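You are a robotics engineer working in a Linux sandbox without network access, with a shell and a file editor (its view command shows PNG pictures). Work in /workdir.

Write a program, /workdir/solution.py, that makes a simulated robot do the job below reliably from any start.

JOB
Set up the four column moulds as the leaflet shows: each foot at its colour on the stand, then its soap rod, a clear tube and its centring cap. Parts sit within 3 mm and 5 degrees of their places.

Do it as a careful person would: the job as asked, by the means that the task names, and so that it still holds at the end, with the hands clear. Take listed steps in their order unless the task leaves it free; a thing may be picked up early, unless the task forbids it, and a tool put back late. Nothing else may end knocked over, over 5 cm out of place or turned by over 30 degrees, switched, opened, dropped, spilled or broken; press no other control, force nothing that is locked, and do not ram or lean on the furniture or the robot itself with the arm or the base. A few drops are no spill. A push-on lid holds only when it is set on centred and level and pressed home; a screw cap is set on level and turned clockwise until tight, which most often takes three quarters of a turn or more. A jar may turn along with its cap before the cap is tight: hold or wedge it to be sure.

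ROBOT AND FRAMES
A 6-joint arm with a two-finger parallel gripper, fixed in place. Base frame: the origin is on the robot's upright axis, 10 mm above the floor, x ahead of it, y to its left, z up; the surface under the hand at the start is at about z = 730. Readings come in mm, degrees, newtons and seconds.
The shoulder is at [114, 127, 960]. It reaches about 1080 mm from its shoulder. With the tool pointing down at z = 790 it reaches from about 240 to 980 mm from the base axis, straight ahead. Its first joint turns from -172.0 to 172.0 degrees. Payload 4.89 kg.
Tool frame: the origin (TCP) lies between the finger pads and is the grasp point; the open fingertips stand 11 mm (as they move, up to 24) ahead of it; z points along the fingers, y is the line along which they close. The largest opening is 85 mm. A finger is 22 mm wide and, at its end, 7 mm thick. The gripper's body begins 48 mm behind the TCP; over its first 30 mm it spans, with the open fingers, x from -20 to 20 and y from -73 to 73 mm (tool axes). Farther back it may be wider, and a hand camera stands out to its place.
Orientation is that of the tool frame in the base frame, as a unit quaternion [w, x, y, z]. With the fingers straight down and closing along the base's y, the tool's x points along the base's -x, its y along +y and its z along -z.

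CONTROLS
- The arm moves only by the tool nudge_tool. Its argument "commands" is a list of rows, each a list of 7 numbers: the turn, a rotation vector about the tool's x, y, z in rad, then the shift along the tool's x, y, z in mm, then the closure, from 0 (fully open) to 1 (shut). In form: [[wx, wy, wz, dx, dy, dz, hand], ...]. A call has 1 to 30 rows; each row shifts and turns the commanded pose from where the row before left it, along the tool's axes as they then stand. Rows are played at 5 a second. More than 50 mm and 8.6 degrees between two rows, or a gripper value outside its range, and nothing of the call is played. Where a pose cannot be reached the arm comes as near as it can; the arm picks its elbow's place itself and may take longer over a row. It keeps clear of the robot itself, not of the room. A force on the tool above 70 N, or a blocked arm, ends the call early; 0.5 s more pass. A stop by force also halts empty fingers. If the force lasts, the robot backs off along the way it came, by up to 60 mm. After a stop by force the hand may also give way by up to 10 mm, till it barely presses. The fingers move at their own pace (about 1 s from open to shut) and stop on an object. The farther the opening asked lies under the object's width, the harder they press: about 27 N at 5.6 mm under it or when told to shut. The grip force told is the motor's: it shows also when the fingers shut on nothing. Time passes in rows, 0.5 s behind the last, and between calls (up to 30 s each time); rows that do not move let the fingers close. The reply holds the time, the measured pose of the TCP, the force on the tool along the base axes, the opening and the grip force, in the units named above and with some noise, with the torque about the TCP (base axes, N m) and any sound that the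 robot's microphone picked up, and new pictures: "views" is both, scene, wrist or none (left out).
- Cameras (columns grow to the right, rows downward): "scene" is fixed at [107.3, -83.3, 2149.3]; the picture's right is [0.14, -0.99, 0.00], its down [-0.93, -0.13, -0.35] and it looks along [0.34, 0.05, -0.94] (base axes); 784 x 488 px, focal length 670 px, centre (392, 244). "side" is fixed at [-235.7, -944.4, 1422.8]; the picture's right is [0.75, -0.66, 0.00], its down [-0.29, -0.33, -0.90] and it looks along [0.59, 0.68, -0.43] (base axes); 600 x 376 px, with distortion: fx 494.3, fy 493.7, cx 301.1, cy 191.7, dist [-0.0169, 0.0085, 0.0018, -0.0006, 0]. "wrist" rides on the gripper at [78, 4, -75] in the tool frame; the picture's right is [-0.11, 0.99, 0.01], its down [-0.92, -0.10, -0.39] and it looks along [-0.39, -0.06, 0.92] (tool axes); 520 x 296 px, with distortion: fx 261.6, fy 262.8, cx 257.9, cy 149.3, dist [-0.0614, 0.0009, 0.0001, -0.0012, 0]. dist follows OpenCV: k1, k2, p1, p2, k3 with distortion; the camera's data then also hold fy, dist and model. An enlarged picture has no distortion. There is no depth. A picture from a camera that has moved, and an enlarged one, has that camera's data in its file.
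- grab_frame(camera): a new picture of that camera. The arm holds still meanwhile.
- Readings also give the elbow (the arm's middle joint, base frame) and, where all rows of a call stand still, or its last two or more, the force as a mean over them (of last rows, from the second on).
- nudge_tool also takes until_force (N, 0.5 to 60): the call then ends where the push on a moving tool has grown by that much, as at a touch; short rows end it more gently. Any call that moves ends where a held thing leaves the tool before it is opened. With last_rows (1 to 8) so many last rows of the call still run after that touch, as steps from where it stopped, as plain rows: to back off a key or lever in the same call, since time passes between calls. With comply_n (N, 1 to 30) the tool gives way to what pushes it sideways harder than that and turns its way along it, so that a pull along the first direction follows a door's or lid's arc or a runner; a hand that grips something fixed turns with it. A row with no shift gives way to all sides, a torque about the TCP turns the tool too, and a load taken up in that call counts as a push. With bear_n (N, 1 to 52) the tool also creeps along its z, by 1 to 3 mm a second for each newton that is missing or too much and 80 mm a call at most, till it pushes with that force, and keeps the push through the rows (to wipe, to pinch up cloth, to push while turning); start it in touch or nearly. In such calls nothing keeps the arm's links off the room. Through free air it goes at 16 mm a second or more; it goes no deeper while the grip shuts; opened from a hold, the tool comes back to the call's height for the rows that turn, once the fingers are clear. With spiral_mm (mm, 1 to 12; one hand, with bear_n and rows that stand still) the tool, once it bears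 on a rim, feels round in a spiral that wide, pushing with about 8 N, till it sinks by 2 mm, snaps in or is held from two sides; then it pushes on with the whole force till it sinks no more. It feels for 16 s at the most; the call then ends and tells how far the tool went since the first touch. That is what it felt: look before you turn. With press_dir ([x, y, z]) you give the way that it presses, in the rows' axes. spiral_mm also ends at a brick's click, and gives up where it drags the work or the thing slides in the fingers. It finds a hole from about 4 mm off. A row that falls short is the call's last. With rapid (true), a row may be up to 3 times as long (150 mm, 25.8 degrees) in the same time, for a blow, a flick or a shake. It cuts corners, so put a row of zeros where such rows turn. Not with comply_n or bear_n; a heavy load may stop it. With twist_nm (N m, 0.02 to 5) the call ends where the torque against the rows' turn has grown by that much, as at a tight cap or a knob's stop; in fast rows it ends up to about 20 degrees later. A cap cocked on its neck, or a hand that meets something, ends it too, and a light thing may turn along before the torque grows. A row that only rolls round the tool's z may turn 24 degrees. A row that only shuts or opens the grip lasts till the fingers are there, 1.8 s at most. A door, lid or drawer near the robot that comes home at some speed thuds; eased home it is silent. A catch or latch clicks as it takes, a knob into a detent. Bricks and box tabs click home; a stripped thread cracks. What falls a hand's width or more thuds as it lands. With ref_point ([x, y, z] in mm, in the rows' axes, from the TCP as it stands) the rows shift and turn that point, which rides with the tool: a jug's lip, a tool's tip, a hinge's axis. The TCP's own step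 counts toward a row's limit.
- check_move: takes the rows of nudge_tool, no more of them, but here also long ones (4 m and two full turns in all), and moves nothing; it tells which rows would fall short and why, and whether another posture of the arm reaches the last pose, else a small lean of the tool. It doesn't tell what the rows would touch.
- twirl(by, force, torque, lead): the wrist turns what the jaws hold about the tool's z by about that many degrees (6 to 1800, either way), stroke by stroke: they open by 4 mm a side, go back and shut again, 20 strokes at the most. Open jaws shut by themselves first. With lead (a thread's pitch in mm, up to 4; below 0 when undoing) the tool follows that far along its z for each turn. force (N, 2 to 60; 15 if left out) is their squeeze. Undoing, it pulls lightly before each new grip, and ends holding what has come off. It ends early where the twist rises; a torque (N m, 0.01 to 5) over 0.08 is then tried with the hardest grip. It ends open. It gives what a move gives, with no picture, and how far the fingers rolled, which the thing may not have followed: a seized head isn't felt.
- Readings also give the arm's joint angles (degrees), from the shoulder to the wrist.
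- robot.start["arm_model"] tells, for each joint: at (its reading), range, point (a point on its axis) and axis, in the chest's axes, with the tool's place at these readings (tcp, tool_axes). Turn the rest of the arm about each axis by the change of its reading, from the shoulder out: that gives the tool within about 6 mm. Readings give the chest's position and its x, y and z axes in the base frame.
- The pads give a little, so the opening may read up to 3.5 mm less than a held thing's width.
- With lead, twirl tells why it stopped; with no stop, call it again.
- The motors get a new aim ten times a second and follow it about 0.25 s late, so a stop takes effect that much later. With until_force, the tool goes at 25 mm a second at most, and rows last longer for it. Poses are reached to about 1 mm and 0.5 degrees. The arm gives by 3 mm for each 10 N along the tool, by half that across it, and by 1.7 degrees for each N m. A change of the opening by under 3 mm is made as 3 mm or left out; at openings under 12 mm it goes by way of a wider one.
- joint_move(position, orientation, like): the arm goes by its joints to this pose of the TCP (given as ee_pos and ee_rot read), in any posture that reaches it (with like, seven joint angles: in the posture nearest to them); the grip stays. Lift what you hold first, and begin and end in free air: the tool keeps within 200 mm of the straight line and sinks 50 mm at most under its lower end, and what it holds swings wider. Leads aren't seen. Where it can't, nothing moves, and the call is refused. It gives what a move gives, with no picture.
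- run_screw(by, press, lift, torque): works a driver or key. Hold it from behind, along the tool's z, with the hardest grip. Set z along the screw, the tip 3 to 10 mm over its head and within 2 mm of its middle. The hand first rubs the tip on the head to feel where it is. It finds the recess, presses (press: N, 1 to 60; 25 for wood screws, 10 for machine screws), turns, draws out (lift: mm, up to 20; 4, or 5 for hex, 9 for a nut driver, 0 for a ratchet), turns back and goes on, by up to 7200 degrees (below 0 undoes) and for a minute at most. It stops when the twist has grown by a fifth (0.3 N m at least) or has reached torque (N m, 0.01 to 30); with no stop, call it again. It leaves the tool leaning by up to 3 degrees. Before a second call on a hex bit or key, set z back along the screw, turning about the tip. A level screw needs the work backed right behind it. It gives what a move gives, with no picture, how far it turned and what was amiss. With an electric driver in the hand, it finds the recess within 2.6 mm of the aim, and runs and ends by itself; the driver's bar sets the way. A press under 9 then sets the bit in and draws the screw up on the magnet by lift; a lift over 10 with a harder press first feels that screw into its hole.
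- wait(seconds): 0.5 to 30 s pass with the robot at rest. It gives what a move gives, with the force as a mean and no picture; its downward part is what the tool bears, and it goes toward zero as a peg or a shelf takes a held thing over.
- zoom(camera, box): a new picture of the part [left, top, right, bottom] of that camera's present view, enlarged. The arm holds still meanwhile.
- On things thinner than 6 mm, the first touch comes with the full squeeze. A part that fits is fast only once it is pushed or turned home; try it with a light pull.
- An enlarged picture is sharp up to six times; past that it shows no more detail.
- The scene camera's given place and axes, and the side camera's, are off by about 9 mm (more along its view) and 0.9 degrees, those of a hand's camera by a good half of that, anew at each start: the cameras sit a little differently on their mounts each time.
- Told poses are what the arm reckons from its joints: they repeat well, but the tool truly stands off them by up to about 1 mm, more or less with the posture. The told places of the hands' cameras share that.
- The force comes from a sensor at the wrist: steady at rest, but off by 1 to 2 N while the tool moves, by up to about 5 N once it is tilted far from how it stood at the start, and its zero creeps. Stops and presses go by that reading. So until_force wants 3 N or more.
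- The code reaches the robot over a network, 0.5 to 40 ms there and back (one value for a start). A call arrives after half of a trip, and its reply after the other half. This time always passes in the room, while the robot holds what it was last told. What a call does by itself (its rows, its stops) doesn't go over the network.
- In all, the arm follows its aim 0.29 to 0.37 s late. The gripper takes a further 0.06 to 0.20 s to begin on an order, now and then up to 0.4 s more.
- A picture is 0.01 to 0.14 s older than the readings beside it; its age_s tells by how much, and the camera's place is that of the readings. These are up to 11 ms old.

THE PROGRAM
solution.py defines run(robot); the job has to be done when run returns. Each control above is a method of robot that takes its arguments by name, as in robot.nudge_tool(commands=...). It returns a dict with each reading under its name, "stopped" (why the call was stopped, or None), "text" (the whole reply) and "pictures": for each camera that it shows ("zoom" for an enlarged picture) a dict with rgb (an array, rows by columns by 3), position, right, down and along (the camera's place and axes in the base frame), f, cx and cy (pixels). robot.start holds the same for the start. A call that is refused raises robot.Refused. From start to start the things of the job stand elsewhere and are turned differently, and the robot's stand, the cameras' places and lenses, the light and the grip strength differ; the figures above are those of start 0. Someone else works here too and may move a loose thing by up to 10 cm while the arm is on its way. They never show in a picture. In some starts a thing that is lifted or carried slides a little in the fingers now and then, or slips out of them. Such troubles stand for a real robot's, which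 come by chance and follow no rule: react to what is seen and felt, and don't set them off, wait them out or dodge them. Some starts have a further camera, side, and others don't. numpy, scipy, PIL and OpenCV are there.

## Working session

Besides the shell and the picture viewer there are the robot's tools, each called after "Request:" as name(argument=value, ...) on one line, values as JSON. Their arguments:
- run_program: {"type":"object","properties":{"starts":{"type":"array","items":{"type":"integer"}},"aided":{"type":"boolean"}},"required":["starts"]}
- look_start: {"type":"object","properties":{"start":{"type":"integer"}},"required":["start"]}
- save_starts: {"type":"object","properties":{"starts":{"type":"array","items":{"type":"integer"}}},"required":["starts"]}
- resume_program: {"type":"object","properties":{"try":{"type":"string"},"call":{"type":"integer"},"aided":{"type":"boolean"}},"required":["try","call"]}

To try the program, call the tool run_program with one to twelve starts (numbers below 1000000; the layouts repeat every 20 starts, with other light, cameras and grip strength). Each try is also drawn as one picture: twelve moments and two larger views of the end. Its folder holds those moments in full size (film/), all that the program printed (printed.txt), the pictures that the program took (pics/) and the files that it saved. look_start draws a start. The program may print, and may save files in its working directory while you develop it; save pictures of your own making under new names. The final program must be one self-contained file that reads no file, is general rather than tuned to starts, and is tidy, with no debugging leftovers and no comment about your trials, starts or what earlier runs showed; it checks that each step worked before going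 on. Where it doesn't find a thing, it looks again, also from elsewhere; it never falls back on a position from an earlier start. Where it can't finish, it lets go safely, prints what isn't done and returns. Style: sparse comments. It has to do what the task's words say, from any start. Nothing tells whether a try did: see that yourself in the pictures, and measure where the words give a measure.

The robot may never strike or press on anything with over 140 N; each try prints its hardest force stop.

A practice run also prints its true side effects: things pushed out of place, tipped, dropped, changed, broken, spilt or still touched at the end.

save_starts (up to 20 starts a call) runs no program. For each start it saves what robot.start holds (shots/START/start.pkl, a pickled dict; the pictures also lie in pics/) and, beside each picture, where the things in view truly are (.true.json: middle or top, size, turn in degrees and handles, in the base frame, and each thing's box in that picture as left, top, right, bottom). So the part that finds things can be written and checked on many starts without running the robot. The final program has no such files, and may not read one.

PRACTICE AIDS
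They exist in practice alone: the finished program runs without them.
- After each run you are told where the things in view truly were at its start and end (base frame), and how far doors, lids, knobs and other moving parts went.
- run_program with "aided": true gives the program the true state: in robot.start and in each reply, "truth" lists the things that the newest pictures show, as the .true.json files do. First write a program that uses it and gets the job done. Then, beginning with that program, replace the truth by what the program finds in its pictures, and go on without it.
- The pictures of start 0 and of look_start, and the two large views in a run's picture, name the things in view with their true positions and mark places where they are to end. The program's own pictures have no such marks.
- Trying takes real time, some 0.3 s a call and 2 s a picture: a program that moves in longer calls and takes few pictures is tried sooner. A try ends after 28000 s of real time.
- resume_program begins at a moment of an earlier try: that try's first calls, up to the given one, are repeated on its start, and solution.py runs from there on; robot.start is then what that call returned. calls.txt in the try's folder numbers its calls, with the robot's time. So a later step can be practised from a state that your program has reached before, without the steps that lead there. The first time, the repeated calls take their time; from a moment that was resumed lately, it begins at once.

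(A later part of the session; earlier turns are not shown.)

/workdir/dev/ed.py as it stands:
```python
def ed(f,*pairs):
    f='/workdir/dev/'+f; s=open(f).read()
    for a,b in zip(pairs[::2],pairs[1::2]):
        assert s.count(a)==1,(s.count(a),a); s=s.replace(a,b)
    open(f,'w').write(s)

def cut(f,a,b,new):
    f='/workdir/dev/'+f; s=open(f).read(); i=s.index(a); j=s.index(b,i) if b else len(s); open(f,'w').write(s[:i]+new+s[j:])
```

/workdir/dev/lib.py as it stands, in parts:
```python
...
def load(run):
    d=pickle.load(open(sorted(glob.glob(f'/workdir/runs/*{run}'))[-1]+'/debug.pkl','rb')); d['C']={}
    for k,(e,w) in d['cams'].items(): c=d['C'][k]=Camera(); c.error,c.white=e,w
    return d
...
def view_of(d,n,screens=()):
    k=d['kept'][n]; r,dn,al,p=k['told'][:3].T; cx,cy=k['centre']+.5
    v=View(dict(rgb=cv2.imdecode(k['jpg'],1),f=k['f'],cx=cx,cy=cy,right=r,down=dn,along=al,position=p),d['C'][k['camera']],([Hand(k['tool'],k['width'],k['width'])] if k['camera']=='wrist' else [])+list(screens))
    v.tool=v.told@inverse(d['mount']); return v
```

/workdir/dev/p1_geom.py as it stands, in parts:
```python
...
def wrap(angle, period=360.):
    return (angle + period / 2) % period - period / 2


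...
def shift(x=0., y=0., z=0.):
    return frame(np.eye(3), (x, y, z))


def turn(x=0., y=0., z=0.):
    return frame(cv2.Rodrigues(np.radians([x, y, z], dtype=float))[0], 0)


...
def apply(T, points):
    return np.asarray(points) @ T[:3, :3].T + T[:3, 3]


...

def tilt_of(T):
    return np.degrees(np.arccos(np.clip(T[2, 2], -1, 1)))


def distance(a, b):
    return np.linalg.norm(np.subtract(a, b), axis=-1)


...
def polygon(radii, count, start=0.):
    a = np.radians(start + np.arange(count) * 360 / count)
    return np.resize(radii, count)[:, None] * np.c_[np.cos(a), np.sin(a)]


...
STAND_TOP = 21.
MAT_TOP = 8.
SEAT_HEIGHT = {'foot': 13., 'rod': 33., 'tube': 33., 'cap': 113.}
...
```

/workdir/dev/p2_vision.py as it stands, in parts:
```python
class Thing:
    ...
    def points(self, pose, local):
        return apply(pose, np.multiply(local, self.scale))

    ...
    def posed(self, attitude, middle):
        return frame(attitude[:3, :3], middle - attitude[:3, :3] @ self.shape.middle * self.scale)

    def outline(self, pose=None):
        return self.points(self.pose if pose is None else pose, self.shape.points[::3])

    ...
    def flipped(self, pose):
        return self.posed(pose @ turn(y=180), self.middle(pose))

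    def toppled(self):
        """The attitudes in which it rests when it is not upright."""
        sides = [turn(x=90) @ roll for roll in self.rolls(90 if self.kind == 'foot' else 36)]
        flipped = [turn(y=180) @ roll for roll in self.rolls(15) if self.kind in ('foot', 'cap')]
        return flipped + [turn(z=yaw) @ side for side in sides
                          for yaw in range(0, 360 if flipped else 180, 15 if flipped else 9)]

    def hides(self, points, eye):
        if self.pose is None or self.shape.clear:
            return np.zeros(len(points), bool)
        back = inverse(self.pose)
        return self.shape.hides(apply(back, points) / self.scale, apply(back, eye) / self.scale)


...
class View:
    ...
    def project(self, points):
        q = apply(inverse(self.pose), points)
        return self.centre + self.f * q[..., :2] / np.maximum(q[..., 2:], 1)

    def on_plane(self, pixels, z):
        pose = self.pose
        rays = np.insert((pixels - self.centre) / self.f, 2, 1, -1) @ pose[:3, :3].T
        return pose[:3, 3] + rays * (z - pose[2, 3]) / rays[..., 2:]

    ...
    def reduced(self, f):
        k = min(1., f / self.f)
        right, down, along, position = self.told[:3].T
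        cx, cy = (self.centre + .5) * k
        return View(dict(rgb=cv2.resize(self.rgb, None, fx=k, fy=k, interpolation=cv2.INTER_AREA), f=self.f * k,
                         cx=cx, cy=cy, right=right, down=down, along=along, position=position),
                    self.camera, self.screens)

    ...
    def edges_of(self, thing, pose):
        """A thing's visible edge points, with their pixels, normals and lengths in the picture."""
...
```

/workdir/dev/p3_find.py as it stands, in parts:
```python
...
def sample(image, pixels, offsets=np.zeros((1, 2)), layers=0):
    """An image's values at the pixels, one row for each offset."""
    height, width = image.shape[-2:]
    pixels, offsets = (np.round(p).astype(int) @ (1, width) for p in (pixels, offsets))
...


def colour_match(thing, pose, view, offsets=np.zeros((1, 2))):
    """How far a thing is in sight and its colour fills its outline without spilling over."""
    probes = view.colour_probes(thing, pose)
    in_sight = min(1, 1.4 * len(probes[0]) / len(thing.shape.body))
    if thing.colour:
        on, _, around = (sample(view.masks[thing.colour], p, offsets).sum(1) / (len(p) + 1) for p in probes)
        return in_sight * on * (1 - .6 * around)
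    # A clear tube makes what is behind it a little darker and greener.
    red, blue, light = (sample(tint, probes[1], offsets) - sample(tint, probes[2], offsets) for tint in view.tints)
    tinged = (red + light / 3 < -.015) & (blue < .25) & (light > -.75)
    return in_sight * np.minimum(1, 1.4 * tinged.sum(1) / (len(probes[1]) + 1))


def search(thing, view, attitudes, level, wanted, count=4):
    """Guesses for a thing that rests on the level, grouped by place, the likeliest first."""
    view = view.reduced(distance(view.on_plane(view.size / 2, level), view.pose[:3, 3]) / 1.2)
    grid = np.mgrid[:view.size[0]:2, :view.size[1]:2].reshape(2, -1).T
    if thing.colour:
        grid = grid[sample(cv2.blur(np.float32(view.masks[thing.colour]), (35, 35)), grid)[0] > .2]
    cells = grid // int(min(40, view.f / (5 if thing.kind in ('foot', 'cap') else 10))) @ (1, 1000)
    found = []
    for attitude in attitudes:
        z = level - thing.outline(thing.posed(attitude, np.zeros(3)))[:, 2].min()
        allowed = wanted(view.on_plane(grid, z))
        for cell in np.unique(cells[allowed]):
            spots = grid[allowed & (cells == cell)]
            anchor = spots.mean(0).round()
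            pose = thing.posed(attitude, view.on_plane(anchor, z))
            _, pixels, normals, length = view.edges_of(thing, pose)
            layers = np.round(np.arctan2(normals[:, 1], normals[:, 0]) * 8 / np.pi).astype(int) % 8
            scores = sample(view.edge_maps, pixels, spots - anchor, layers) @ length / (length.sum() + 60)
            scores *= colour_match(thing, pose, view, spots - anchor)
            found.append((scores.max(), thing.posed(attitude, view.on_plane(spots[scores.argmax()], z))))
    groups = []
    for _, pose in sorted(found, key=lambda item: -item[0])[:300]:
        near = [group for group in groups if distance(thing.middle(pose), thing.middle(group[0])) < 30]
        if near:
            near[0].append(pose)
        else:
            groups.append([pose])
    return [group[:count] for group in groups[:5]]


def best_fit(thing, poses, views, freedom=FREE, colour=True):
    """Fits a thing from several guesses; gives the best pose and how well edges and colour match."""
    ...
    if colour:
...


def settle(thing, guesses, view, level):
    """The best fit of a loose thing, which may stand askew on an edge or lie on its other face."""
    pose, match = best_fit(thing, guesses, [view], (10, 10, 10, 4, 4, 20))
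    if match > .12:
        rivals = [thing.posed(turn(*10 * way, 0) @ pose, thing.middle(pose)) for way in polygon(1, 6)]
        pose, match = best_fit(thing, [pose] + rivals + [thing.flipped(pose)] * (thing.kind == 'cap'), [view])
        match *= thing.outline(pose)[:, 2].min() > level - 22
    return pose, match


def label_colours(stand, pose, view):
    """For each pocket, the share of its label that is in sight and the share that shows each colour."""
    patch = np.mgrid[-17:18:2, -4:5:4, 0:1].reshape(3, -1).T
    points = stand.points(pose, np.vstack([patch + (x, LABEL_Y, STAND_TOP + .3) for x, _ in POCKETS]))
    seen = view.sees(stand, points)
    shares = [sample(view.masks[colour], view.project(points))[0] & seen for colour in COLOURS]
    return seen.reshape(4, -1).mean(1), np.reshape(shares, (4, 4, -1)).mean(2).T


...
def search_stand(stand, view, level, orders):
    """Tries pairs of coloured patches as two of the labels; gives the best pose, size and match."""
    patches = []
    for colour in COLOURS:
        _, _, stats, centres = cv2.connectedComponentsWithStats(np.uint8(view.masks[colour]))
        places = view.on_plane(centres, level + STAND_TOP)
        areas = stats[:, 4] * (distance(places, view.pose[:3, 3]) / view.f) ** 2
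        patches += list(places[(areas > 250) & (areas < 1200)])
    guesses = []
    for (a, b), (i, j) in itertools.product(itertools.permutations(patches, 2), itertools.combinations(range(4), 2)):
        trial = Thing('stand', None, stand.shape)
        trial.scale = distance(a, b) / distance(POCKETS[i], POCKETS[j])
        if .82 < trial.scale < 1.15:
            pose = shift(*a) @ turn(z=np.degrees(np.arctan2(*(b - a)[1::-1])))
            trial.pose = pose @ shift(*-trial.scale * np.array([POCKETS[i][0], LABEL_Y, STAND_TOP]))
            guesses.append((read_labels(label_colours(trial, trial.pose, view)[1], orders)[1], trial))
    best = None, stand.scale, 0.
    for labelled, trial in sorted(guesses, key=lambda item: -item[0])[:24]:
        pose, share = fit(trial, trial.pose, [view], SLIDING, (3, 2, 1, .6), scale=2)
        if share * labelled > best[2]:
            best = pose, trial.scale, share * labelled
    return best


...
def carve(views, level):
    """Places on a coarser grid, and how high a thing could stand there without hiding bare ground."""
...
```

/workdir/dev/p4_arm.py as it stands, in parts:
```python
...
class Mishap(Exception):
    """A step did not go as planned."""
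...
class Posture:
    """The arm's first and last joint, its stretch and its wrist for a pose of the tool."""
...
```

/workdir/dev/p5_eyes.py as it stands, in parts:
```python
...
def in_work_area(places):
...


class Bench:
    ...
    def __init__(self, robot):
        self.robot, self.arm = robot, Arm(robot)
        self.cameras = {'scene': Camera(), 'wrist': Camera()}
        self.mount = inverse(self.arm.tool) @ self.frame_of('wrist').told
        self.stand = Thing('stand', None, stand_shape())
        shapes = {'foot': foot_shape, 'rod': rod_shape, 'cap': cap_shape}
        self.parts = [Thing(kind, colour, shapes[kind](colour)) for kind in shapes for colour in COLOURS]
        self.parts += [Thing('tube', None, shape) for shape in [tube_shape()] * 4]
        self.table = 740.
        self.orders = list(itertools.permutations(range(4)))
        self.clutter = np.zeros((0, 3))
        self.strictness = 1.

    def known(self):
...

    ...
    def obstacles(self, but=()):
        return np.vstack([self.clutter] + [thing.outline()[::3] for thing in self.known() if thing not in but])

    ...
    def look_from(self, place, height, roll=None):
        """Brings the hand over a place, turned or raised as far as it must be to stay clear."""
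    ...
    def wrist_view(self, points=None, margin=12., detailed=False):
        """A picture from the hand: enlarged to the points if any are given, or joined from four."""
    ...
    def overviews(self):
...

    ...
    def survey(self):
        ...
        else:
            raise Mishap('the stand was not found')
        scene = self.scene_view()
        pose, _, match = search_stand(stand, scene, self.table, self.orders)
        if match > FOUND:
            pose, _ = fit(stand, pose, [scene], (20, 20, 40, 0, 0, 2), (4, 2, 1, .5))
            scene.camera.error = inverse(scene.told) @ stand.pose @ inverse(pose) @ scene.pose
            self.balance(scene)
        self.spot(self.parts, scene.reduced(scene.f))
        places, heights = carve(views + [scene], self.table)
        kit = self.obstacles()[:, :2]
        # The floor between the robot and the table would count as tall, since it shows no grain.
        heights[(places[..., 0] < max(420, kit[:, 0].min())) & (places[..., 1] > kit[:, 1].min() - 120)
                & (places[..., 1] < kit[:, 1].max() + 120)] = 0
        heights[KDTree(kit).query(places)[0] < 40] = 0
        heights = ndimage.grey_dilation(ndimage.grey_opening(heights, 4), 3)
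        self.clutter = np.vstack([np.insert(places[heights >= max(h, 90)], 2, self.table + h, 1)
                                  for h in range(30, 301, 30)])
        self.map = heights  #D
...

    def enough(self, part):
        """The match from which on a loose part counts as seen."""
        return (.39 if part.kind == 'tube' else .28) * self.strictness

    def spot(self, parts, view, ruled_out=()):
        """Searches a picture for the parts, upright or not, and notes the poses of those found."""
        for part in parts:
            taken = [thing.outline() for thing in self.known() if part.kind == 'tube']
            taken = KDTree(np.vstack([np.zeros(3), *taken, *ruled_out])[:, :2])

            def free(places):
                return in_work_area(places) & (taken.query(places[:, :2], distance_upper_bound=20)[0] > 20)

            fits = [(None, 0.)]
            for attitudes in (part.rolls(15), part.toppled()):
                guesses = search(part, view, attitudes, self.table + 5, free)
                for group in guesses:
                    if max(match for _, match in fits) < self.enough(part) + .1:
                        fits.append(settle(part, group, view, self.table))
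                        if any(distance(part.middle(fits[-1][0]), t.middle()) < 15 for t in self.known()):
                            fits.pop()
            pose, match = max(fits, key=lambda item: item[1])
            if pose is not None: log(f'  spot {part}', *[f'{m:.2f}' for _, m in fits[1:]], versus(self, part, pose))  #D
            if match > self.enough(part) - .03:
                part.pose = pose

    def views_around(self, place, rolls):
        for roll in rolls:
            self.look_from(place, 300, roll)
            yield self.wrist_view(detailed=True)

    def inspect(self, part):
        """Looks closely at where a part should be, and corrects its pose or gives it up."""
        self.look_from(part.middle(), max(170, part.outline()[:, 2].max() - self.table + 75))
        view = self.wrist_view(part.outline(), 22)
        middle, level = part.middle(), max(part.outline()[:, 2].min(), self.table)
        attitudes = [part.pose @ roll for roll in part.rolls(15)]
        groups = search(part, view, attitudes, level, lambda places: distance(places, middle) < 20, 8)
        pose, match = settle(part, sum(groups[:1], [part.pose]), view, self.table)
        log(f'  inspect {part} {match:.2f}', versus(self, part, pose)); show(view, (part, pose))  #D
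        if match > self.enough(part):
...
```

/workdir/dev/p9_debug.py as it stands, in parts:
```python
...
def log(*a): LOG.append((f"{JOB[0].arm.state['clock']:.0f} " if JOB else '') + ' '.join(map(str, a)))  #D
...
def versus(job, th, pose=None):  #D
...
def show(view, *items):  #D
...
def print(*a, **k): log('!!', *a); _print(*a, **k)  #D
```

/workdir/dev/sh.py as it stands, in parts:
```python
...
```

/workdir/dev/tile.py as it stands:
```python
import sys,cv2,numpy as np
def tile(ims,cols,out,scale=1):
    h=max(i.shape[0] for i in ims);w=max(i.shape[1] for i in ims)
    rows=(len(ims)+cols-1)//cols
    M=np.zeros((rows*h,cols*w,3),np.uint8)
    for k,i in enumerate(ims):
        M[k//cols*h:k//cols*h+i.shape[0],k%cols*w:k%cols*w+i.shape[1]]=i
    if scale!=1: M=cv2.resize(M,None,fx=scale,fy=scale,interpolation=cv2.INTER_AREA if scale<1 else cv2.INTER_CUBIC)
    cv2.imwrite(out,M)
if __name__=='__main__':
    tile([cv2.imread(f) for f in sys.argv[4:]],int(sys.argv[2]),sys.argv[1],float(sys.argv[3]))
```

```bash
cd /workdir/dev; sed -n '26,62p' ../runs/011_start1/log.txt; grep -n -B8 -A8 'left the' ../runs/009_start8/log.txt | head -50; cat ed.py; grep -h 'hold ' ../runs/01[01]_*/log.txt ../runs/009*/log.txt| tr -d '[]' | awk '{ if ($4*$4+$5*$5+$6*$6>9 || $7*$7+$8*$8+$9*$9>4) print }'
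```

```text
67   spot tube 0.55 #16 t0.6 at [ 742.0 -457.1  784.6] y0.6
67 == foot 0
102   inspect yellow foot 0.63 #17 t0.3 at [654.3  79.5 762.5] y-64.3
102   plan cost 2.5 lean 0 0 w 42.7
109   hover 0.03 [-0.0 -0.0  0.0] #18 t0.2 at [654.3  79.5 762.6] y-64.3
109 !! yellow column: the yellow foot is no longer where it was
112 == foot 0
114   spot yellow foot 0.42 #19 t1.1 at [654.1 110.1 764.5] y-64.6
124   inspect yellow foot 0.56 #20 t1.1 at [654.6 109.7 762.1] y-64.8
124   plan cost 4.4 lean 1 0 w 42.7
131   hover 0.69 [ 0.0  0.2 -0.0] #21 t0.4 at [654.7 109.9 762.0] y-64.6
137   grip 42.6 of 42.7 [-0.2, -0.2, 0.6]
140    stop row 5: the held thing left the too [660.3, 90.5, 866.9] [-0.7, 0.4, 0.2] 2.3
140 !! yellow column: the yellow foot left the fingers
144 == foot 0
146   spot yellow foot 0.45 #22 t1.9 at [656.4 109.9 766.2] y-61.0
156   inspect yellow foot 0.65 #23 t0.3 at [655.6 110.6 762.3] y-60.7
156   plan cost 6.2 lean 0 0 w 42.7
169   hover 0.71 [-0.2  0.2 -0.6] #24 t0.2 at [655.5 110.8 761.7] y-60.8
174   grip 42.9 of 42.7 [-0.6, -0.2, 0.7]
183   stand 0.56 1.00 [ 0.2 -0.8  0.8]
183   hold 0.71 [-1.1  0.9  0.5] [-0.1 -0.1  0.1] #26 t0.5 at [ 753.5 -207.5  837.5] y155.9
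186   hold 0.71 [ 0.1  0.0 -0.0] [-0.0  0.0 -0.1] #28 t0.3 at [ 753.2 -209.0  779.7] y155.9
186   support stand 0.70 [ 0.1 -0.5  0.2] #28 t0.0 at [ 652.8 -155.5  746.6] y156.0
190    stop row 9: the force on the tool chang [753.0, -210.7, 793.6] [-0.5, 0.2, 0.8] 42.9
190   push 0.4 [ 0.4 -0.3]
194   confirm yellow foot 0.62 [0.9] [ 0.8 -1.1  1.2] #29 t0.1 at [ 753.9 -209.3  766.4] y155.8
194 == foot 1
197   inspect red foot 0.58 #30 t0.2 at [740.9  92.8 762.8] y-127.9
197   plan cost 2.4 lean 0 0 w 42.7
203   hover 0.67 [-0.2  0.4 -1.8] #31 t0.4 at [740.7  93.2 761.0] y-127.8
208   grip 42.9 of 42.7 [-0.7, 0.2, 0.5]
214   stand 0.63 1.00 [-0.1 -0.7  0.1]
214   hold 0.69 [0.3 1.1 1.1] [0.0 0.9 4.0] #33 t1.0 at [ 684.7 -176.9  835.7] y152.3
217   hold 0.68 [ 0.0  0.0 -0.0] [-0.0  0.1  0.2] #35 t0.3 at [ 683.8 -177.0  779.9] y155.7
217   support stand 0.75 [-0.0 -0.8  0.3] #35 t0.0 at [ 652.6 -155.9  746.6] y156.1
220    stop row 9: the force on the tool chang [684.7, -179.0, 794.0] [-0.5, 0.4, 0.9] 42.6
def ed(f,*pairs):
    f='/workdir/dev/'+f; s=open(f).read()
    for a,b in zip(pairs[::2],pairs[1::2]):
        assert s.count(a)==1,(s.count(a),a); s=s.replace(a,b)
    open(f,'w').write(s)

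def cut(f,a,b,new):
    f='/workdir/dev/'+f; s=open(f).read(); i=s.index(a); j=s.index(b,i) if b else len(s); open(f,'w').write(s[:i]+new+s[j:])
347   hold 0.31  4.4  1.1 -4.8 -0.7  1.4 -0.5 #66 t1.3 ERR  -0.9   1.1 -34.6 0.4
351   hold 0.36 -7.2 -0.4 -8.0  0.0 -6.3  0.6 #68 t5.3 ERR   3.0  -0.1 -28.6 -0.2
358   hold 0.41  3.7 -0.1 -6.3  0.3 -0.8 -0.4 #70 t4.2 ERR  -0.9  -0.1 -21.7 0.3
361   hold 0.45  2.4 -0.0 -4.1 -0.3 -0.5  0.3 #72 t4.6 ERR  -2.9   0.6 -17.8 -0.1
440   hold 0.45  3.6 -0.1 -6.0  0.2  2.0 -0.2 #86 t0.1 ERR -4.1  0.3 -6.9 -0.2
448   hold 0.51  9.8 -1.2 -3.3 0.3 9.3 1.4 #89 t7.2 ERR -2.3  3.1  0.3 -1.0
480   hold 0.29 -1.8 -2.1 -3.8  0.7 -0.8 -0.6 #94 t1.1 ERR  -0.3   1.2 -37.1 0.7
482   hold 0.34  5.8 -0.9  6.9 0.8 3.4 0.3 #96 t3.1 ERR   0.5   1.8 -45.3 -0.3
291   hold 0.67  4.0  0.1 -0.5 0.4 2.1 0.6 #55 t1.9 ERR  0.9 -0.5 -0.0 0.4
326   hold 0.67  3.9 -4.1  0.5 2.3 2.1 0.9 #55 t3.4 at  554.2  -69.5 1118.4 y-11.5
214   hold 0.69 0.3 1.1 1.1 0.0 0.9 4.0 #33 t1.0 at  684.7 -176.9  835.7 y152.3
953   hold 0.60 -1.0 -0.6 -0.2 -0.0 -0.9  5.9 #157 t0.8 at  546.1 -117.4  919.9 y-29.6
306   hold 0.64  3.5 -0.3  1.2  0.4  2.3 -0.2 #55 t2.6 at  456.4   -0.1 1102.6 y-47.6
133   hold 0.72 -0.3 -0.1  3.0 -0.1  0.6  3.3 #26 t0.7 ERR 0.0 0.1 0.7 -0.3
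```

```bash
cd /workdir; python3 - <<'E'
import json,glob
f=glob.glob('shots/8/pics/*scene*.true.json')[0]
for t in json.load(open(f)) if isinstance(json.load(open(f)),list) else json.load(open(f))['things']: print({k:v for k,v in t.items() if k not in('box',)})
E
cd dev; python3 sh.py 011_start0 16
```

```text
{'name': 'column mould stand', 'centre': [481.0, -247.0, 755.0], 'size': [330.0, 104.0, 21.0], 'yaw': 162.0, 'tilt': 0, 'foot_top_z': [744.0, 765.0]}
{'name': 'yellow mould foot', 'centre': [549.0, 60.0, 769.0], 'size': [54.0, 54.0, 34.0], 'yaw': -96.0, 'tilt': 0, 'foot_top_z': [752.0, 786.0]}
{'name': 'yellow soap star rod', 'centre': [389.0, -411.0, 809.0], 'size': [27.0, 25.0, 108.0], 'yaw': -53.0, 'tilt': 0, 'foot_top_z': [755.0, 863.0]}
{'name': 'clear mould tube', 'centre': [314.0, -509.0, 797.0], 'size': [51.0, 51.0, 90.0], 'yaw': 76.0, 'tilt': 0, 'foot_top_z': [752.0, 842.0]}
{'name': 'yellow centring cap', 'centre': [386.0, 177.0, 760.0], 'size': [58.0, 58.0, 16.0], 'yaw': -160.0, 'tilt': 0, 'foot_top_z': [752.0, 768.0]}
{'name': 'red mould foot', 'centre': [379.0, 97.0, 769.0], 'size': [54.0, 54.0, 34.0], 'yaw': 48.0, 'tilt': 0, 'foot_top_z': [752.0, 786.0]}
{'name': 'red soap heart rod', 'centre': [550.0, -417.0, 809.0], 'size': [26.0, 23.0, 108.0], 'yaw': 0.0, 'tilt': 0, 'foot_top_z': [755.0, 863.0]}
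{'name': 'clear mould tube', 'centre': [384.0, -496.0, 797.0], 'size': [51.0, 51.0, 90.0], 'yaw': 6.0, 'tilt': 0, 'foot_top_z': [752.0, 842.0]}
{'name': 'red centring cap', 'centre': [672.0, 225.0, 757.0], 'size': [58.0, 58.0, 16.0], 'yaw': 21.0, 'tilt': 9, 'foot_top_z': [743.0, 771.0]}
{'name': 'purple mould foot', 'centre': [644.0, 11.0, 769.0], 'size': [54.0, 54.0, 34.0], 'yaw': 118.0, 'tilt': 0, 'foot_top_z': [752.0, 786.0]}
{'name': 'purple soap hexagon rod', 'centre': [308.0, -410.0, 809.0], 'size': [25.0, 22.0, 108.0], 'yaw': -2.0, 'tilt': 0, 'foot_top_z': [755.0, 863.0]}
{'name': 'clear mould tube', 'centre': [479.0, -504.0, 797.0], 'size': [51.0, 51.0, 90.0], 'yaw': -118.0, 'tilt': 0, 'foot_top_z': [752.0, 842.0]}
{'name': 'purple centring cap', 'centre': [541.0, 149.0, 760.0], 'size': [58.0, 58.0, 16.0], 'yaw': 29.0, 'tilt': 0, 'foot_top_z': [752.0, 768.0]}
{'name': 'green mould foot', 'centre': [466.0, 82.0, 769.0], 'size': [54.0, 54.0, 34.0], 'yaw': -169.0, 'tilt': 0, 'foot_top_z': [752.0, 786.0]}
{'name': 'green soap leaf rod', 'centre': [468.0, -413.0, 809.0], 'size': [16.0, 28.0, 108.0], 'yaw': 143.0, 'tilt': 0, 'foot_top_z': [755.0, 863.0]}
{'name': 'clear mould tube', 'centre': [582.0, -521.0, 797.0], 'size': [51.0, 51.0, 90.0], 'yaw': -75.0, 'tilt': 0, 'foot_top_z': [752.0, 842.0]}
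```

View /workdir/my/a.png

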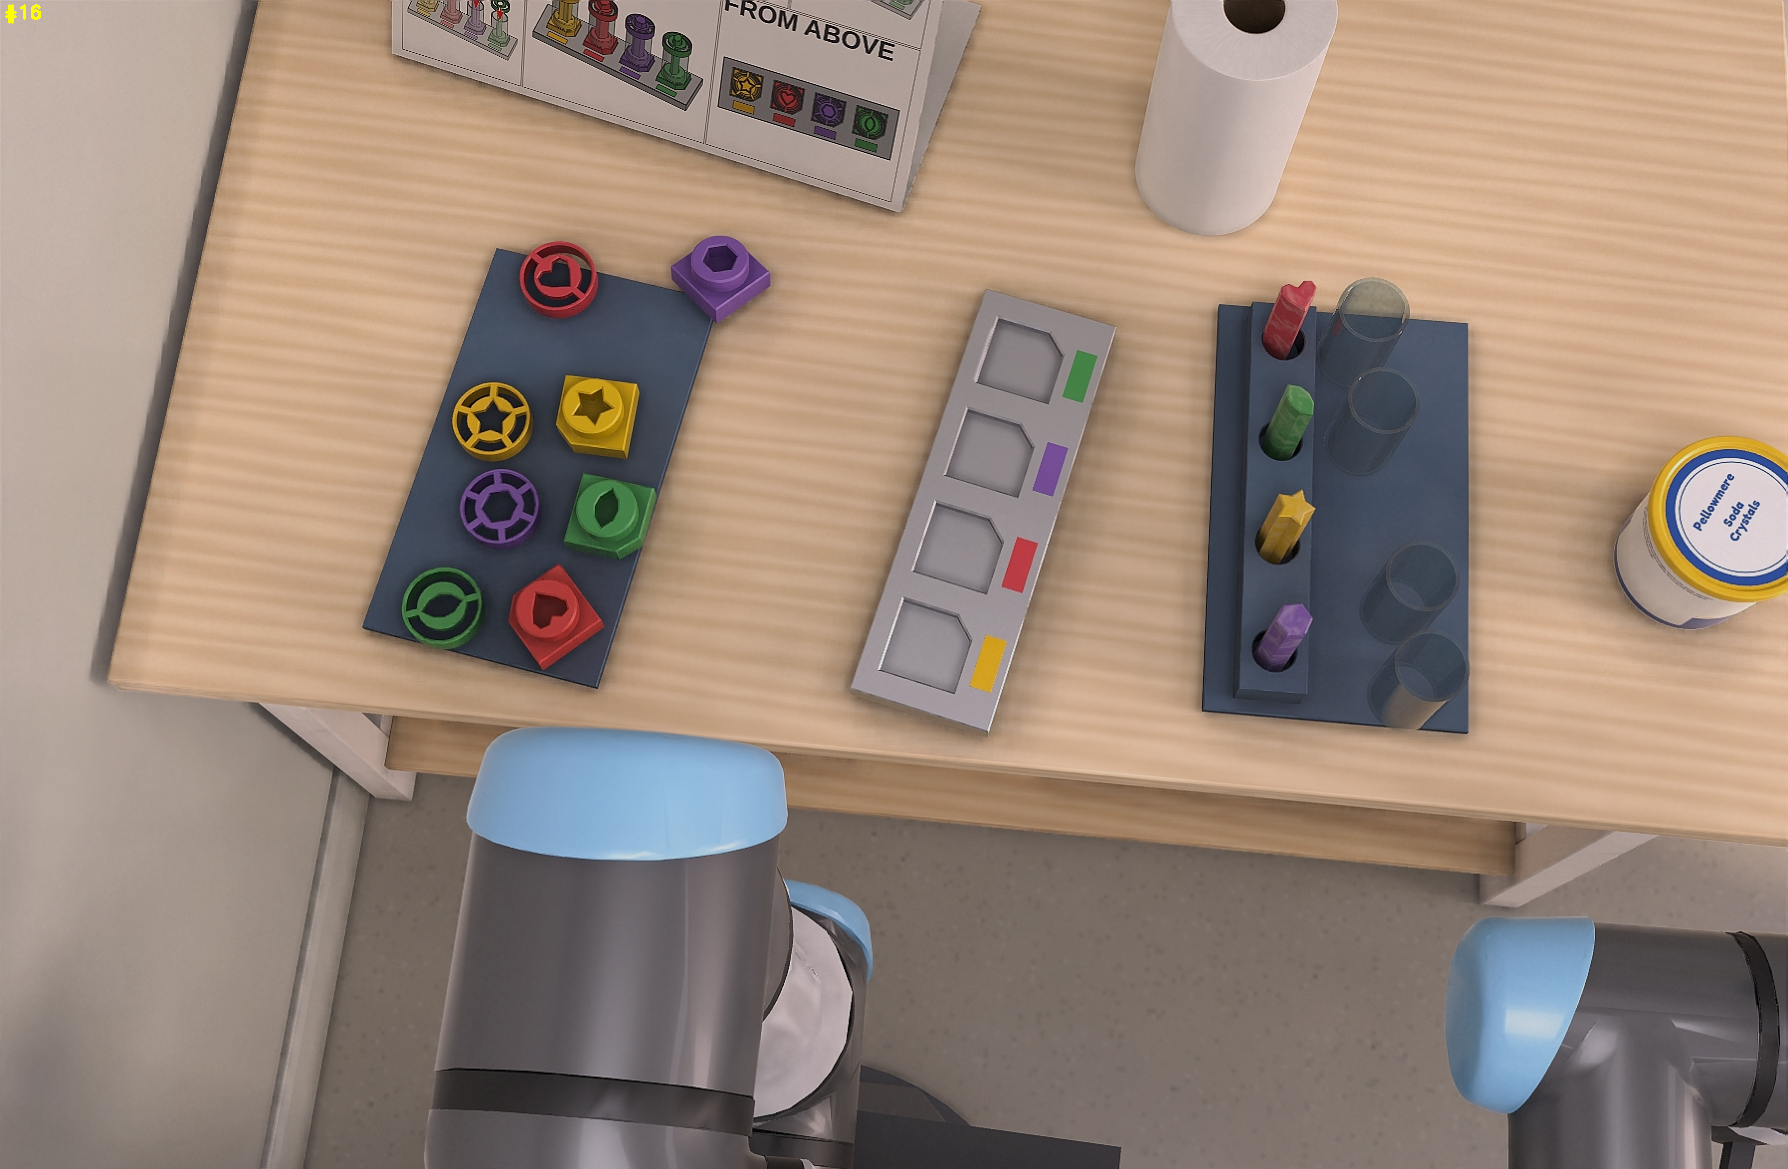

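```bash
cd /workdir/dev; cat > t24.py <<'E'
from lib import *
d=load('011_start0'); a,b=view_of(d,74),view_of(d,77)
for h in range(20,50,3): print(h,a.on_plane(np.array([503.,121]),d['table']+h),b.on_plane(np.array([450.,235]),d['table']+h))
E
python3 t24.py
```

```text
20 [ 514.08 -284.1   751.66] [ 511.88 -283.44  751.66]
23 [ 512.62 -285.61  754.66] [ 510.76 -285.23  754.66]
26 [ 511.16 -287.12  757.66] [ 509.65 -287.02  757.66]
29 [ 509.71 -288.63  760.66] [ 508.54 -288.8   760.66]
32 [ 508.25 -290.14  763.66] [ 507.42 -290.59  763.66]
35 [ 506.79 -291.65  766.66] [ 506.31 -292.38  766.66]
38 [ 505.34 -293.15  769.66] [ 505.2  -294.16  769.66]
41 [ 503.88 -294.66  772.66] [ 504.08 -295.95  772.66]
44 [ 502.43 -296.17  775.66] [ 502.97 -297.74  775.66]
47 [ 500.97 -297.68  778.66] [ 501.86 -299.52  778.66]
```

```bash
cd /workdir; grep -n -B7 -A8 'held thing' runs/009_start8/log.txt | head -50; grep -n -B6 -A1 'left the' runs/011_start1/calls.txt | cut -c1-330
```

```text
(no output)
```

```bash
cd /workdir; grep -n -B7 -A8 '!!' runs/009_start8/log.txt | head -70; grep -n -B3 -A5 'stop' runs/009_start8/log.txt | grep -v 'force on' | head -60; awk '$0 ~ / 1(3[5-9]|4[0-2])\./' runs/011_start1/calls.txt | cut -c1-200 | head
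```

```text
33-76   hold 0.71 [ 0.0 -0.5  0.4] [-0.1  0.1 -0.2] #12 t0.4 ERR [ 0.2 -0.0  1.0] 0.3
34-80   hold 0.74 [ 0.1 -0.0 -0.0] [ 0.1  0.1 -0.0] #14 t0.3 ERR [-0.0  0.3  1.3] -0.2
35-80   support stand 0.70 [-0.1 -0.2  0.1] #14 t0.0 ERR [-0.5 -0.4  0.3] -0.1
37-83   push 0.1 [-0.1  0.2]
38-86   confirm yellow foot 0.66 [-0.1 -0.1  0.9] #15 t0.5 ERR [-0.1 -0.2  1.4] -0.1
39-86 == foot 1
40-90   inspect red foot 0.59 #16 t0.3 ERR [ 0.1 -0.1  2.5] -0.2
41-90   plan cost 2.9 lean 0 0 w 43.9
--
45-106   hold 0.68 [ 0.2 -0.5  0.8] [0.5 0.2 0.0] #19 t0.4 ERR [ 0.7  0.1 -0.1] 0.1
46-110   hold 0.70 [ 0.1  0.1 -0.1] [-0.2  0.0 -0.1] #21 t0.4 ERR [ 0.3 -0.1 -0.1] 0.3
47-110   support stand 0.67 [ 0.7 -0.1  0.3] #21 t0.0 ERR [ 0.2 -0.4  0.5] -0.0
49-113   push -0.1 [ 0.1 -0.4]
50-117   confirm red foot 0.68 [ 0.6 -0.5  0.7] #22 t0.6 ERR [ 0.6 -0.5  1.2] 0.4
51-117 == foot 2
52-120   inspect purple foot 0.60 #23 t0.6 ERR [-0.4  0.0  1.9] -0.2
53-120   plan cost 2.3 lean 1 0 w 43.9
--
57-133   hold 0.72 [-0.3 -0.1  3.0] [-0.1  0.6  3.3] #26 t0.7 ERR [0.0 0.1 0.7] -0.3
58-137   hold 0.74 [ 0.0  0.0 -0.0] [-0.0 -0.0  0.0] #28 t0.1 ERR [ 0.0 -0.5  0.4] 0.1
59-137   support stand 0.66 [ 0.6  0.4 -0.0] #28 t0.0 ERR [0.0 0.1 0.2] -0.0
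61-140   push 0.2 [-0.4 -0.3]
62-144   confirm purple foot 0.66 [-0.2  0.2  0.6] #29 t0.1 ERR [-0.1 -0.6  1.1] 0.1
63-144 == foot 3
64-147   inspect green foot 0.66 #30 t0.0 ERR [0.0 0.1 2.1] -0.4
65-147   plan cost 2.1 lean 0 0 w 43.9
--
69-161   hold 0.75 [-0.4 -0.3  1.3] [ 0.1  0.1 -0.0] #33 t0.2 ERR [-0.2  0.1  0.2] -0.3
70-165   hold 0.76 [ 0.1  0.0 -0.0] [-0.0  0.1 -0.0] #35 t0.3 ERR [ 0.3 -0.8  0.3] -0.3
71-165   support stand 0.66 [ 0.4 -0.4 -0.0] #35 t0.0 ERR [-0.1 -0.4  0.2] 0.1
73-168   push 0.4 [-0.6 -0.2]
74-171   confirm green foot 0.72 [-0.3 -0.4  0.7] #36 t0.1 ERR [ 0.8 -0.1  1.3] 0.4
75-171 == rod 0
76-174   inspect yellow rod 0.58 #37 t0.1 ERR [-0.9 -0.6  2.5] -0.4
77-174   plan cost 0.1 lean 0 0 w 25.3
--
82-189   hold 0.65 [ 0.0 -0.0 -0.0] [ 0.0 -0.0  0.0] #42 t0.2 ERR [-0.7 -0.6  0.7] -0.2
83-189   support stand 0.65 [ 0.4 -0.1 -0.0] #42 t0.0 ERR [-0.2 -0.6  0.2] 0.0
84-189   support yellow foot 0.54 [-0.2 -0.2  1.1] #42 t0.1 ERR [-0.2 -0.3  1.7] -0.0
86-193   push -0.3 [0.1 0.6]
87-196   confirm yellow rod 0.64 [0.4 0.6 0.7] #43 t0.1 ERR [-0.7 -1.5  1.1] -0.4
88-196 == rod 1
89-199   inspect red rod 0.57 #44 t0.1 ERR [ 0.0 -0.1  2.5] -0.2
90-199   plan cost 0.4 lean 0 0 w 23.1
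--
95-218   hold 0.69 [0.0 0.1 0.0] [-0.0 -0.0  0.1] #49 t0.1 ERR [ 0.5 -1.1  0.9] -0.4
96-218   support stand 0.63 [ 0.6 -0.1  0.2] #49 t0.0 ERR [ 0.1 -0.5  0.4] 0.0
97-218   support red foot 0.51 [ 0.7 -0.4  0.9] #49 t0.6 ERR [ 0.6 -0.5  1.4] 0.4
99-223   push 0.3 [0.1 0.2]
100-226   confirm red rod 0.63 [ 0.7 -0.3  1.5] #50 t0.3 ERR [-0.3 -0.2  1.9] -0.4
101-226 == rod 2
102-229   inspect purple rod 0.62 #51 t1.2 ERR [ 0.2 -0.4  2.9] -0.3
103-229   plan cost 0.2 lean 1 0 w 21.6
--
108-244   hold 0.70 [0.0 0.0 0.1] [-0.0  0.0  0.0] #56 t0.4 ERR [ 0.2 -0.4  1.3] -0.2
109-244   support stand 0.61 [ 0.3 -0.1  0.3] #56 t0.0 ERR [-0.2 -0.4  0.5] -0.0
110-244   support purple foot 0.57 [-0.2  0.0  0.7] #56 t0.3 ERR [-0.1 -0.7  1.2] 0.2
112-248   push -0.0 [-0.1 -0.8]
113-251   confirm purple rod 0.68 [ 0.2 -0.8  1.2] #57 t0.1 ERR [ 0.2 -0.6  1.6] -0.0
114-251 == rod 3
66 136.9 s nudge_tool
67 138.6 s nudge_tool
68 140.1 s nudge_tool
69 141.8 s nudge_tool
```

```bash
cd /workdir/dev; mkdir -p bak011; cp p*.py bak011/; cat > e1.py <<'E'
from ed import ed,cut
ed('p2_vision.py' if 'def toppled' in open('p2_vision.py').read() else 'p1_geom.py',
'''    def hides(self, points, eye):
        if self.pose is None or self.shape.clear:''',
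'''    def all_round(self):
        """Attitudes spread over all the ways in which it can lean."""
        count, end, step = (200, 0, 36) if self.kind in ('rod', 'tube') else (130, -1, 24)
        rolls = self.rolls(step)
        return [turn(z=137.5 * k) @ turn(y=tilt) @ roll
                for k, tilt in enumerate(np.degrees(np.arccos(np.linspace(1, end, count)))) for roll in rolls]

    def hides(self, points, eye):
        if self.pose is None or self.shape.clear:''')
cut('p3_find.py','    # A clear tube makes','def search(thing','''    # A clear tube makes a light ground darker and greener, and a dark one less blue.
    red, blue, light = (sample(tint, probes[1], offsets) - sample(tint, probes[2], offsets) for tint in view.tints)
    tinged = ((red + light / 3 < -.015) | (blue < np.minimum(-.015, light / 2))) & (abs(blue) < .3) & (light > -.75)
    # Straight edges of all sorts resemble a lying tube, so it counts for less.
    return in_sight * np.minimum(1, .4 + .85 * tinged.sum(1) / (len(probes[1]) + 1)) * (.8 + .2 * abs(pose[2, 2]))


def coarse_match(thing, pose, view, offsets):
    """A rough match of edges and colour for each shift of a thing in the picture."""
    _, pixels, normals, length = view.edges_of(thing, pose)
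    layers = np.round(np.arctan2(normals[:, 1], normals[:, 0]) * 8 / np.pi).astype(int) % 8
    edges = sample(view.edge_maps, pixels, offsets, layers) @ length / (length.sum() + 60)
    return edges * colour_match(thing, pose, view, offsets)


''')
cut('p3_find.py','''            pose = thing.posed(attitude, view.on_plane(anchor, z))''','''            found.append((scores''',
'''            scores = coarse_match(thing, thing.posed(attitude, view.on_plane(anchor, z)), view, spots - anchor)
''')
cut('p3_find.py','def settle(','def label_colours','''def settle(thing, guesses, views, level):
    """The best fit of a loose thing, which may stand askew on an edge or lie on its other face."""
    pose, match = best_fit(thing, guesses, views, (10, 10, 10, 4, 4, 20))
    if match > .12:
        rivals = [thing.posed(turn(*10 * way, 0) @ pose, thing.middle(pose)) for way in polygon(1, 6)]
        pose, match = best_fit(thing, [pose] + rivals + [thing.flipped(pose)] * (thing.kind == 'cap'), views)
        match *= thing.outline(pose)[:, 2].min() > level - 22
    return pose, match


def search_all_round(thing, views, place, level):
    """Guesses, in any attitude, for a thing near a place that is seen from several sides."""
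    places = place + np.mgrid[-30:31:2.5, -30:31:2.5, -25:41:2.5].reshape(3, -1).T
    views = [view.reduced(distance(place, view.pose[:3, 3]) / 1.5) for view in views]
    shifts = [np.unique(2 * np.round((view.project(places) - view.project(place)) / 2), axis=0, return_inverse=True)
              for view in views]
    found = []
    for attitude in thing.all_round():
        pose = thing.posed(attitude, place)
        scores = sum(coarse_match(thing, pose, view, offsets)[index.ravel()]
                     for view, (offsets, index) in zip(views, shifts))
        scores *= places[:, 2] - place[2] + thing.outline(pose)[:, 2].min() > level - 10
        found.append((scores.max(), thing.posed(attitude, places[scores.argmax()])))
    return [pose for _, pose in sorted(found, key=lambda item: -item[0])[:24]]


''')
cut('p5_eyes.py','    def enough(self',None,'''    def enough(self, part):
        """The match from which on a loose part counts as seen."""
        return (.34 if part.kind == 'tube' else .28) * self.strictness

    def spot(self, part, view, ruled_out=()):
        """Searches a picture for a part, upright or not; gives (pose, match) pairs."""
        taken = [other.middle() for other in self.parts if other.pose is not None and other.colour == part.colour]
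        taken = KDTree(np.vstack([np.zeros(3), *taken, *ruled_out])[:, :2])
        clutter = KDTree(self.clutter[:, :2])

        def free(places):
            sharp = distance(places, view.pose[:3, 3]) < 1.2 * view.f
            return in_work_area(places) & sharp & (taken.query(places[..., :2], distance_upper_bound=30)[0] > 30)

        fits = []
        for attitudes in (part.rolls(15), part.toppled()):
            for group in search(part, view, attitudes, self.table + 5, free):
                pose, match = settle(part, group, [view], self.table)
                match *= free(part.middle(pose)) / (1 + (clutter.query(part.middle(pose)[:2])[0] < 10))
                fits.append((pose, match))
                log(f'  spot {part} {match:.2f}', versus(self, part, pose))  #D
                if match > self.enough(part) + .1:
                    return fits
        return fits

    def views_around(self, place, rolls):
        for roll in rolls:
            self.look_from(place, 300, roll)
            yield self.wrist_view(detailed=True)

    def close_views(self, points, margin, from_here=False):
        """Yields enlarged pictures of the points from three sides."""
        height = max(170, points[:, 2].max() - self.table + 80)
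        for side in range(3):
            if side or not from_here:
                roll = wrap(Posture(self.arm.aim).roll + 100, 300) if side else None
                self.look_from(points.mean(0), height, roll)
            yield self.wrist_view(points, margin)

    def inspect(self, part):
        """Looks closely at where a part should be, and corrects its pose or gives it up."""
        middle, level = part.middle(), part.outline()[:, 2].min()
        pose, match = part.pose, 0
        if tilt_of(pose) < 20:
            views = [next(self.close_views(part.outline(), 22))]
            attitudes, guesses = [pose @ roll for roll in part.rolls(15)], [pose]
            for z in np.unique(np.maximum(level + np.array([-7, 0, 7]), self.table)):
                guesses += sum(search(part, views[0], attitudes, z, lambda p: distance(p, middle) < 22)[:1], [])
            pose, match = settle(part, guesses, views, self.table)
            log(f'  inspect {part} {match:.2f}', versus(self, part, pose)); show(views[-1], (part, pose))  #D
        if match < .44:
            views = list(self.close_views(middle + part.shape.radius * np.vstack([np.eye(3), -np.eye(3)]), 25))
            guesses = search_all_round(part, views, middle, self.table)
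            pose, match = settle(part, [pose] + guesses, views, self.table)
            log(f'  examine {part} {match:.2f}', versus(self, part, pose)); [show(v, (part, pose)) for v in views]  #D
        if match < self.enough(part):
            part.pose = None
            return None
        part.pose = pose
        self.clutter = self.clutter[KDTree(part.outline()[:, :2]).query(self.clutter[:, :2])[0] > 25]
        return views

    def locate(self, part):
        """Makes sure of a loose part's pose, searching ever wider; gives the close views of it."""
        if part.pose is not None:
            part.last_place = part.middle()
            if views := self.inspect(part):
                return views
        nearby = [] if part.last_place is None else self.views_around(part.last_place, [None])
        fits, ruled_out = [], []
        for count, overview in enumerate(itertools.chain(nearby, self.overviews())):
            fits += self.spot(part, overview, ruled_out)
            for pose, match in sorted(fits, key=lambda item: -item[1]):
                fresh = all(distance(part.middle(pose), place) > 30 for place in ruled_out)
                if fresh and match > .22 - .05 * min(count, 3) and len(ruled_out) < count + 2:
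                    part.pose = pose
                    if views := self.inspect(part):
                        return views
                    ruled_out.append(part.middle(pose))
        raise Mishap(f'the {part} was not found')
''')
ed('p5_eyes.py','''        self.spot(self.parts, scene.reduced(scene.f))
        places, heights = carve(views + [scene], self.table)
''','''        scene = scene.reduced(scene.f)
        for part in self.parts:
            pose, match = max(self.spot(part, scene), key=lambda item: item[1], default=(None, 0))
            if match > self.enough(part):
                part.pose = pose
        self.map_clutter(views + [scene])

    def map_clutter(self, views):
        """Notes what else stands on the table, and the rack that the rods stand in."""
        rods = [part.pose[:3, 3] for part in self.known() if part.kind == 'rod' and tilt_of(part.pose) < 20]
        for a, b in itertools.combinations(rods, 2):
            if distance(a, b) < 100:
                top = shift(*(a + b)[:2] / 2, self.table + RACK_TOP) @ turn(z=heading(b - a))
                self.rack.append(apply(top, np.mgrid[-80:81:10, -24:25:12, 0:1].reshape(3, -1).T))
        places, heights = carve(views, self.table)
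''',
'''        self.clutter = np.zeros((0, 3))
''','''        self.clutter, self.rack = np.zeros((0, 3)), []
''',
'''        return np.vstack([self.clutter] + [thing.outline()[::3] for thing in self.known() if thing not in but])''',
'''        return np.vstack([self.clutter, *self.rack] + [t.outline()[::3] for t in self.known() if t not in but])''')
ed('p1_geom.py','MAT_TOP = 8.','RACK_TOP = 35.','def tilt_of(T):','''def heading(way):
    return np.degrees(np.arctan2(way[1], way[0]))


def tilt_of(T):''')
ed('p3_find.py','turn(z=np.degrees(np.arctan2(*(b - a)[1::-1])))','turn(z=heading(b - a))')
E
grep -n MAT_TOP p*.py; python3 e1.py; python3 --version
```

```text
p1_geom.py:105:MAT_TOP = 8.
Python 3.13.15
```

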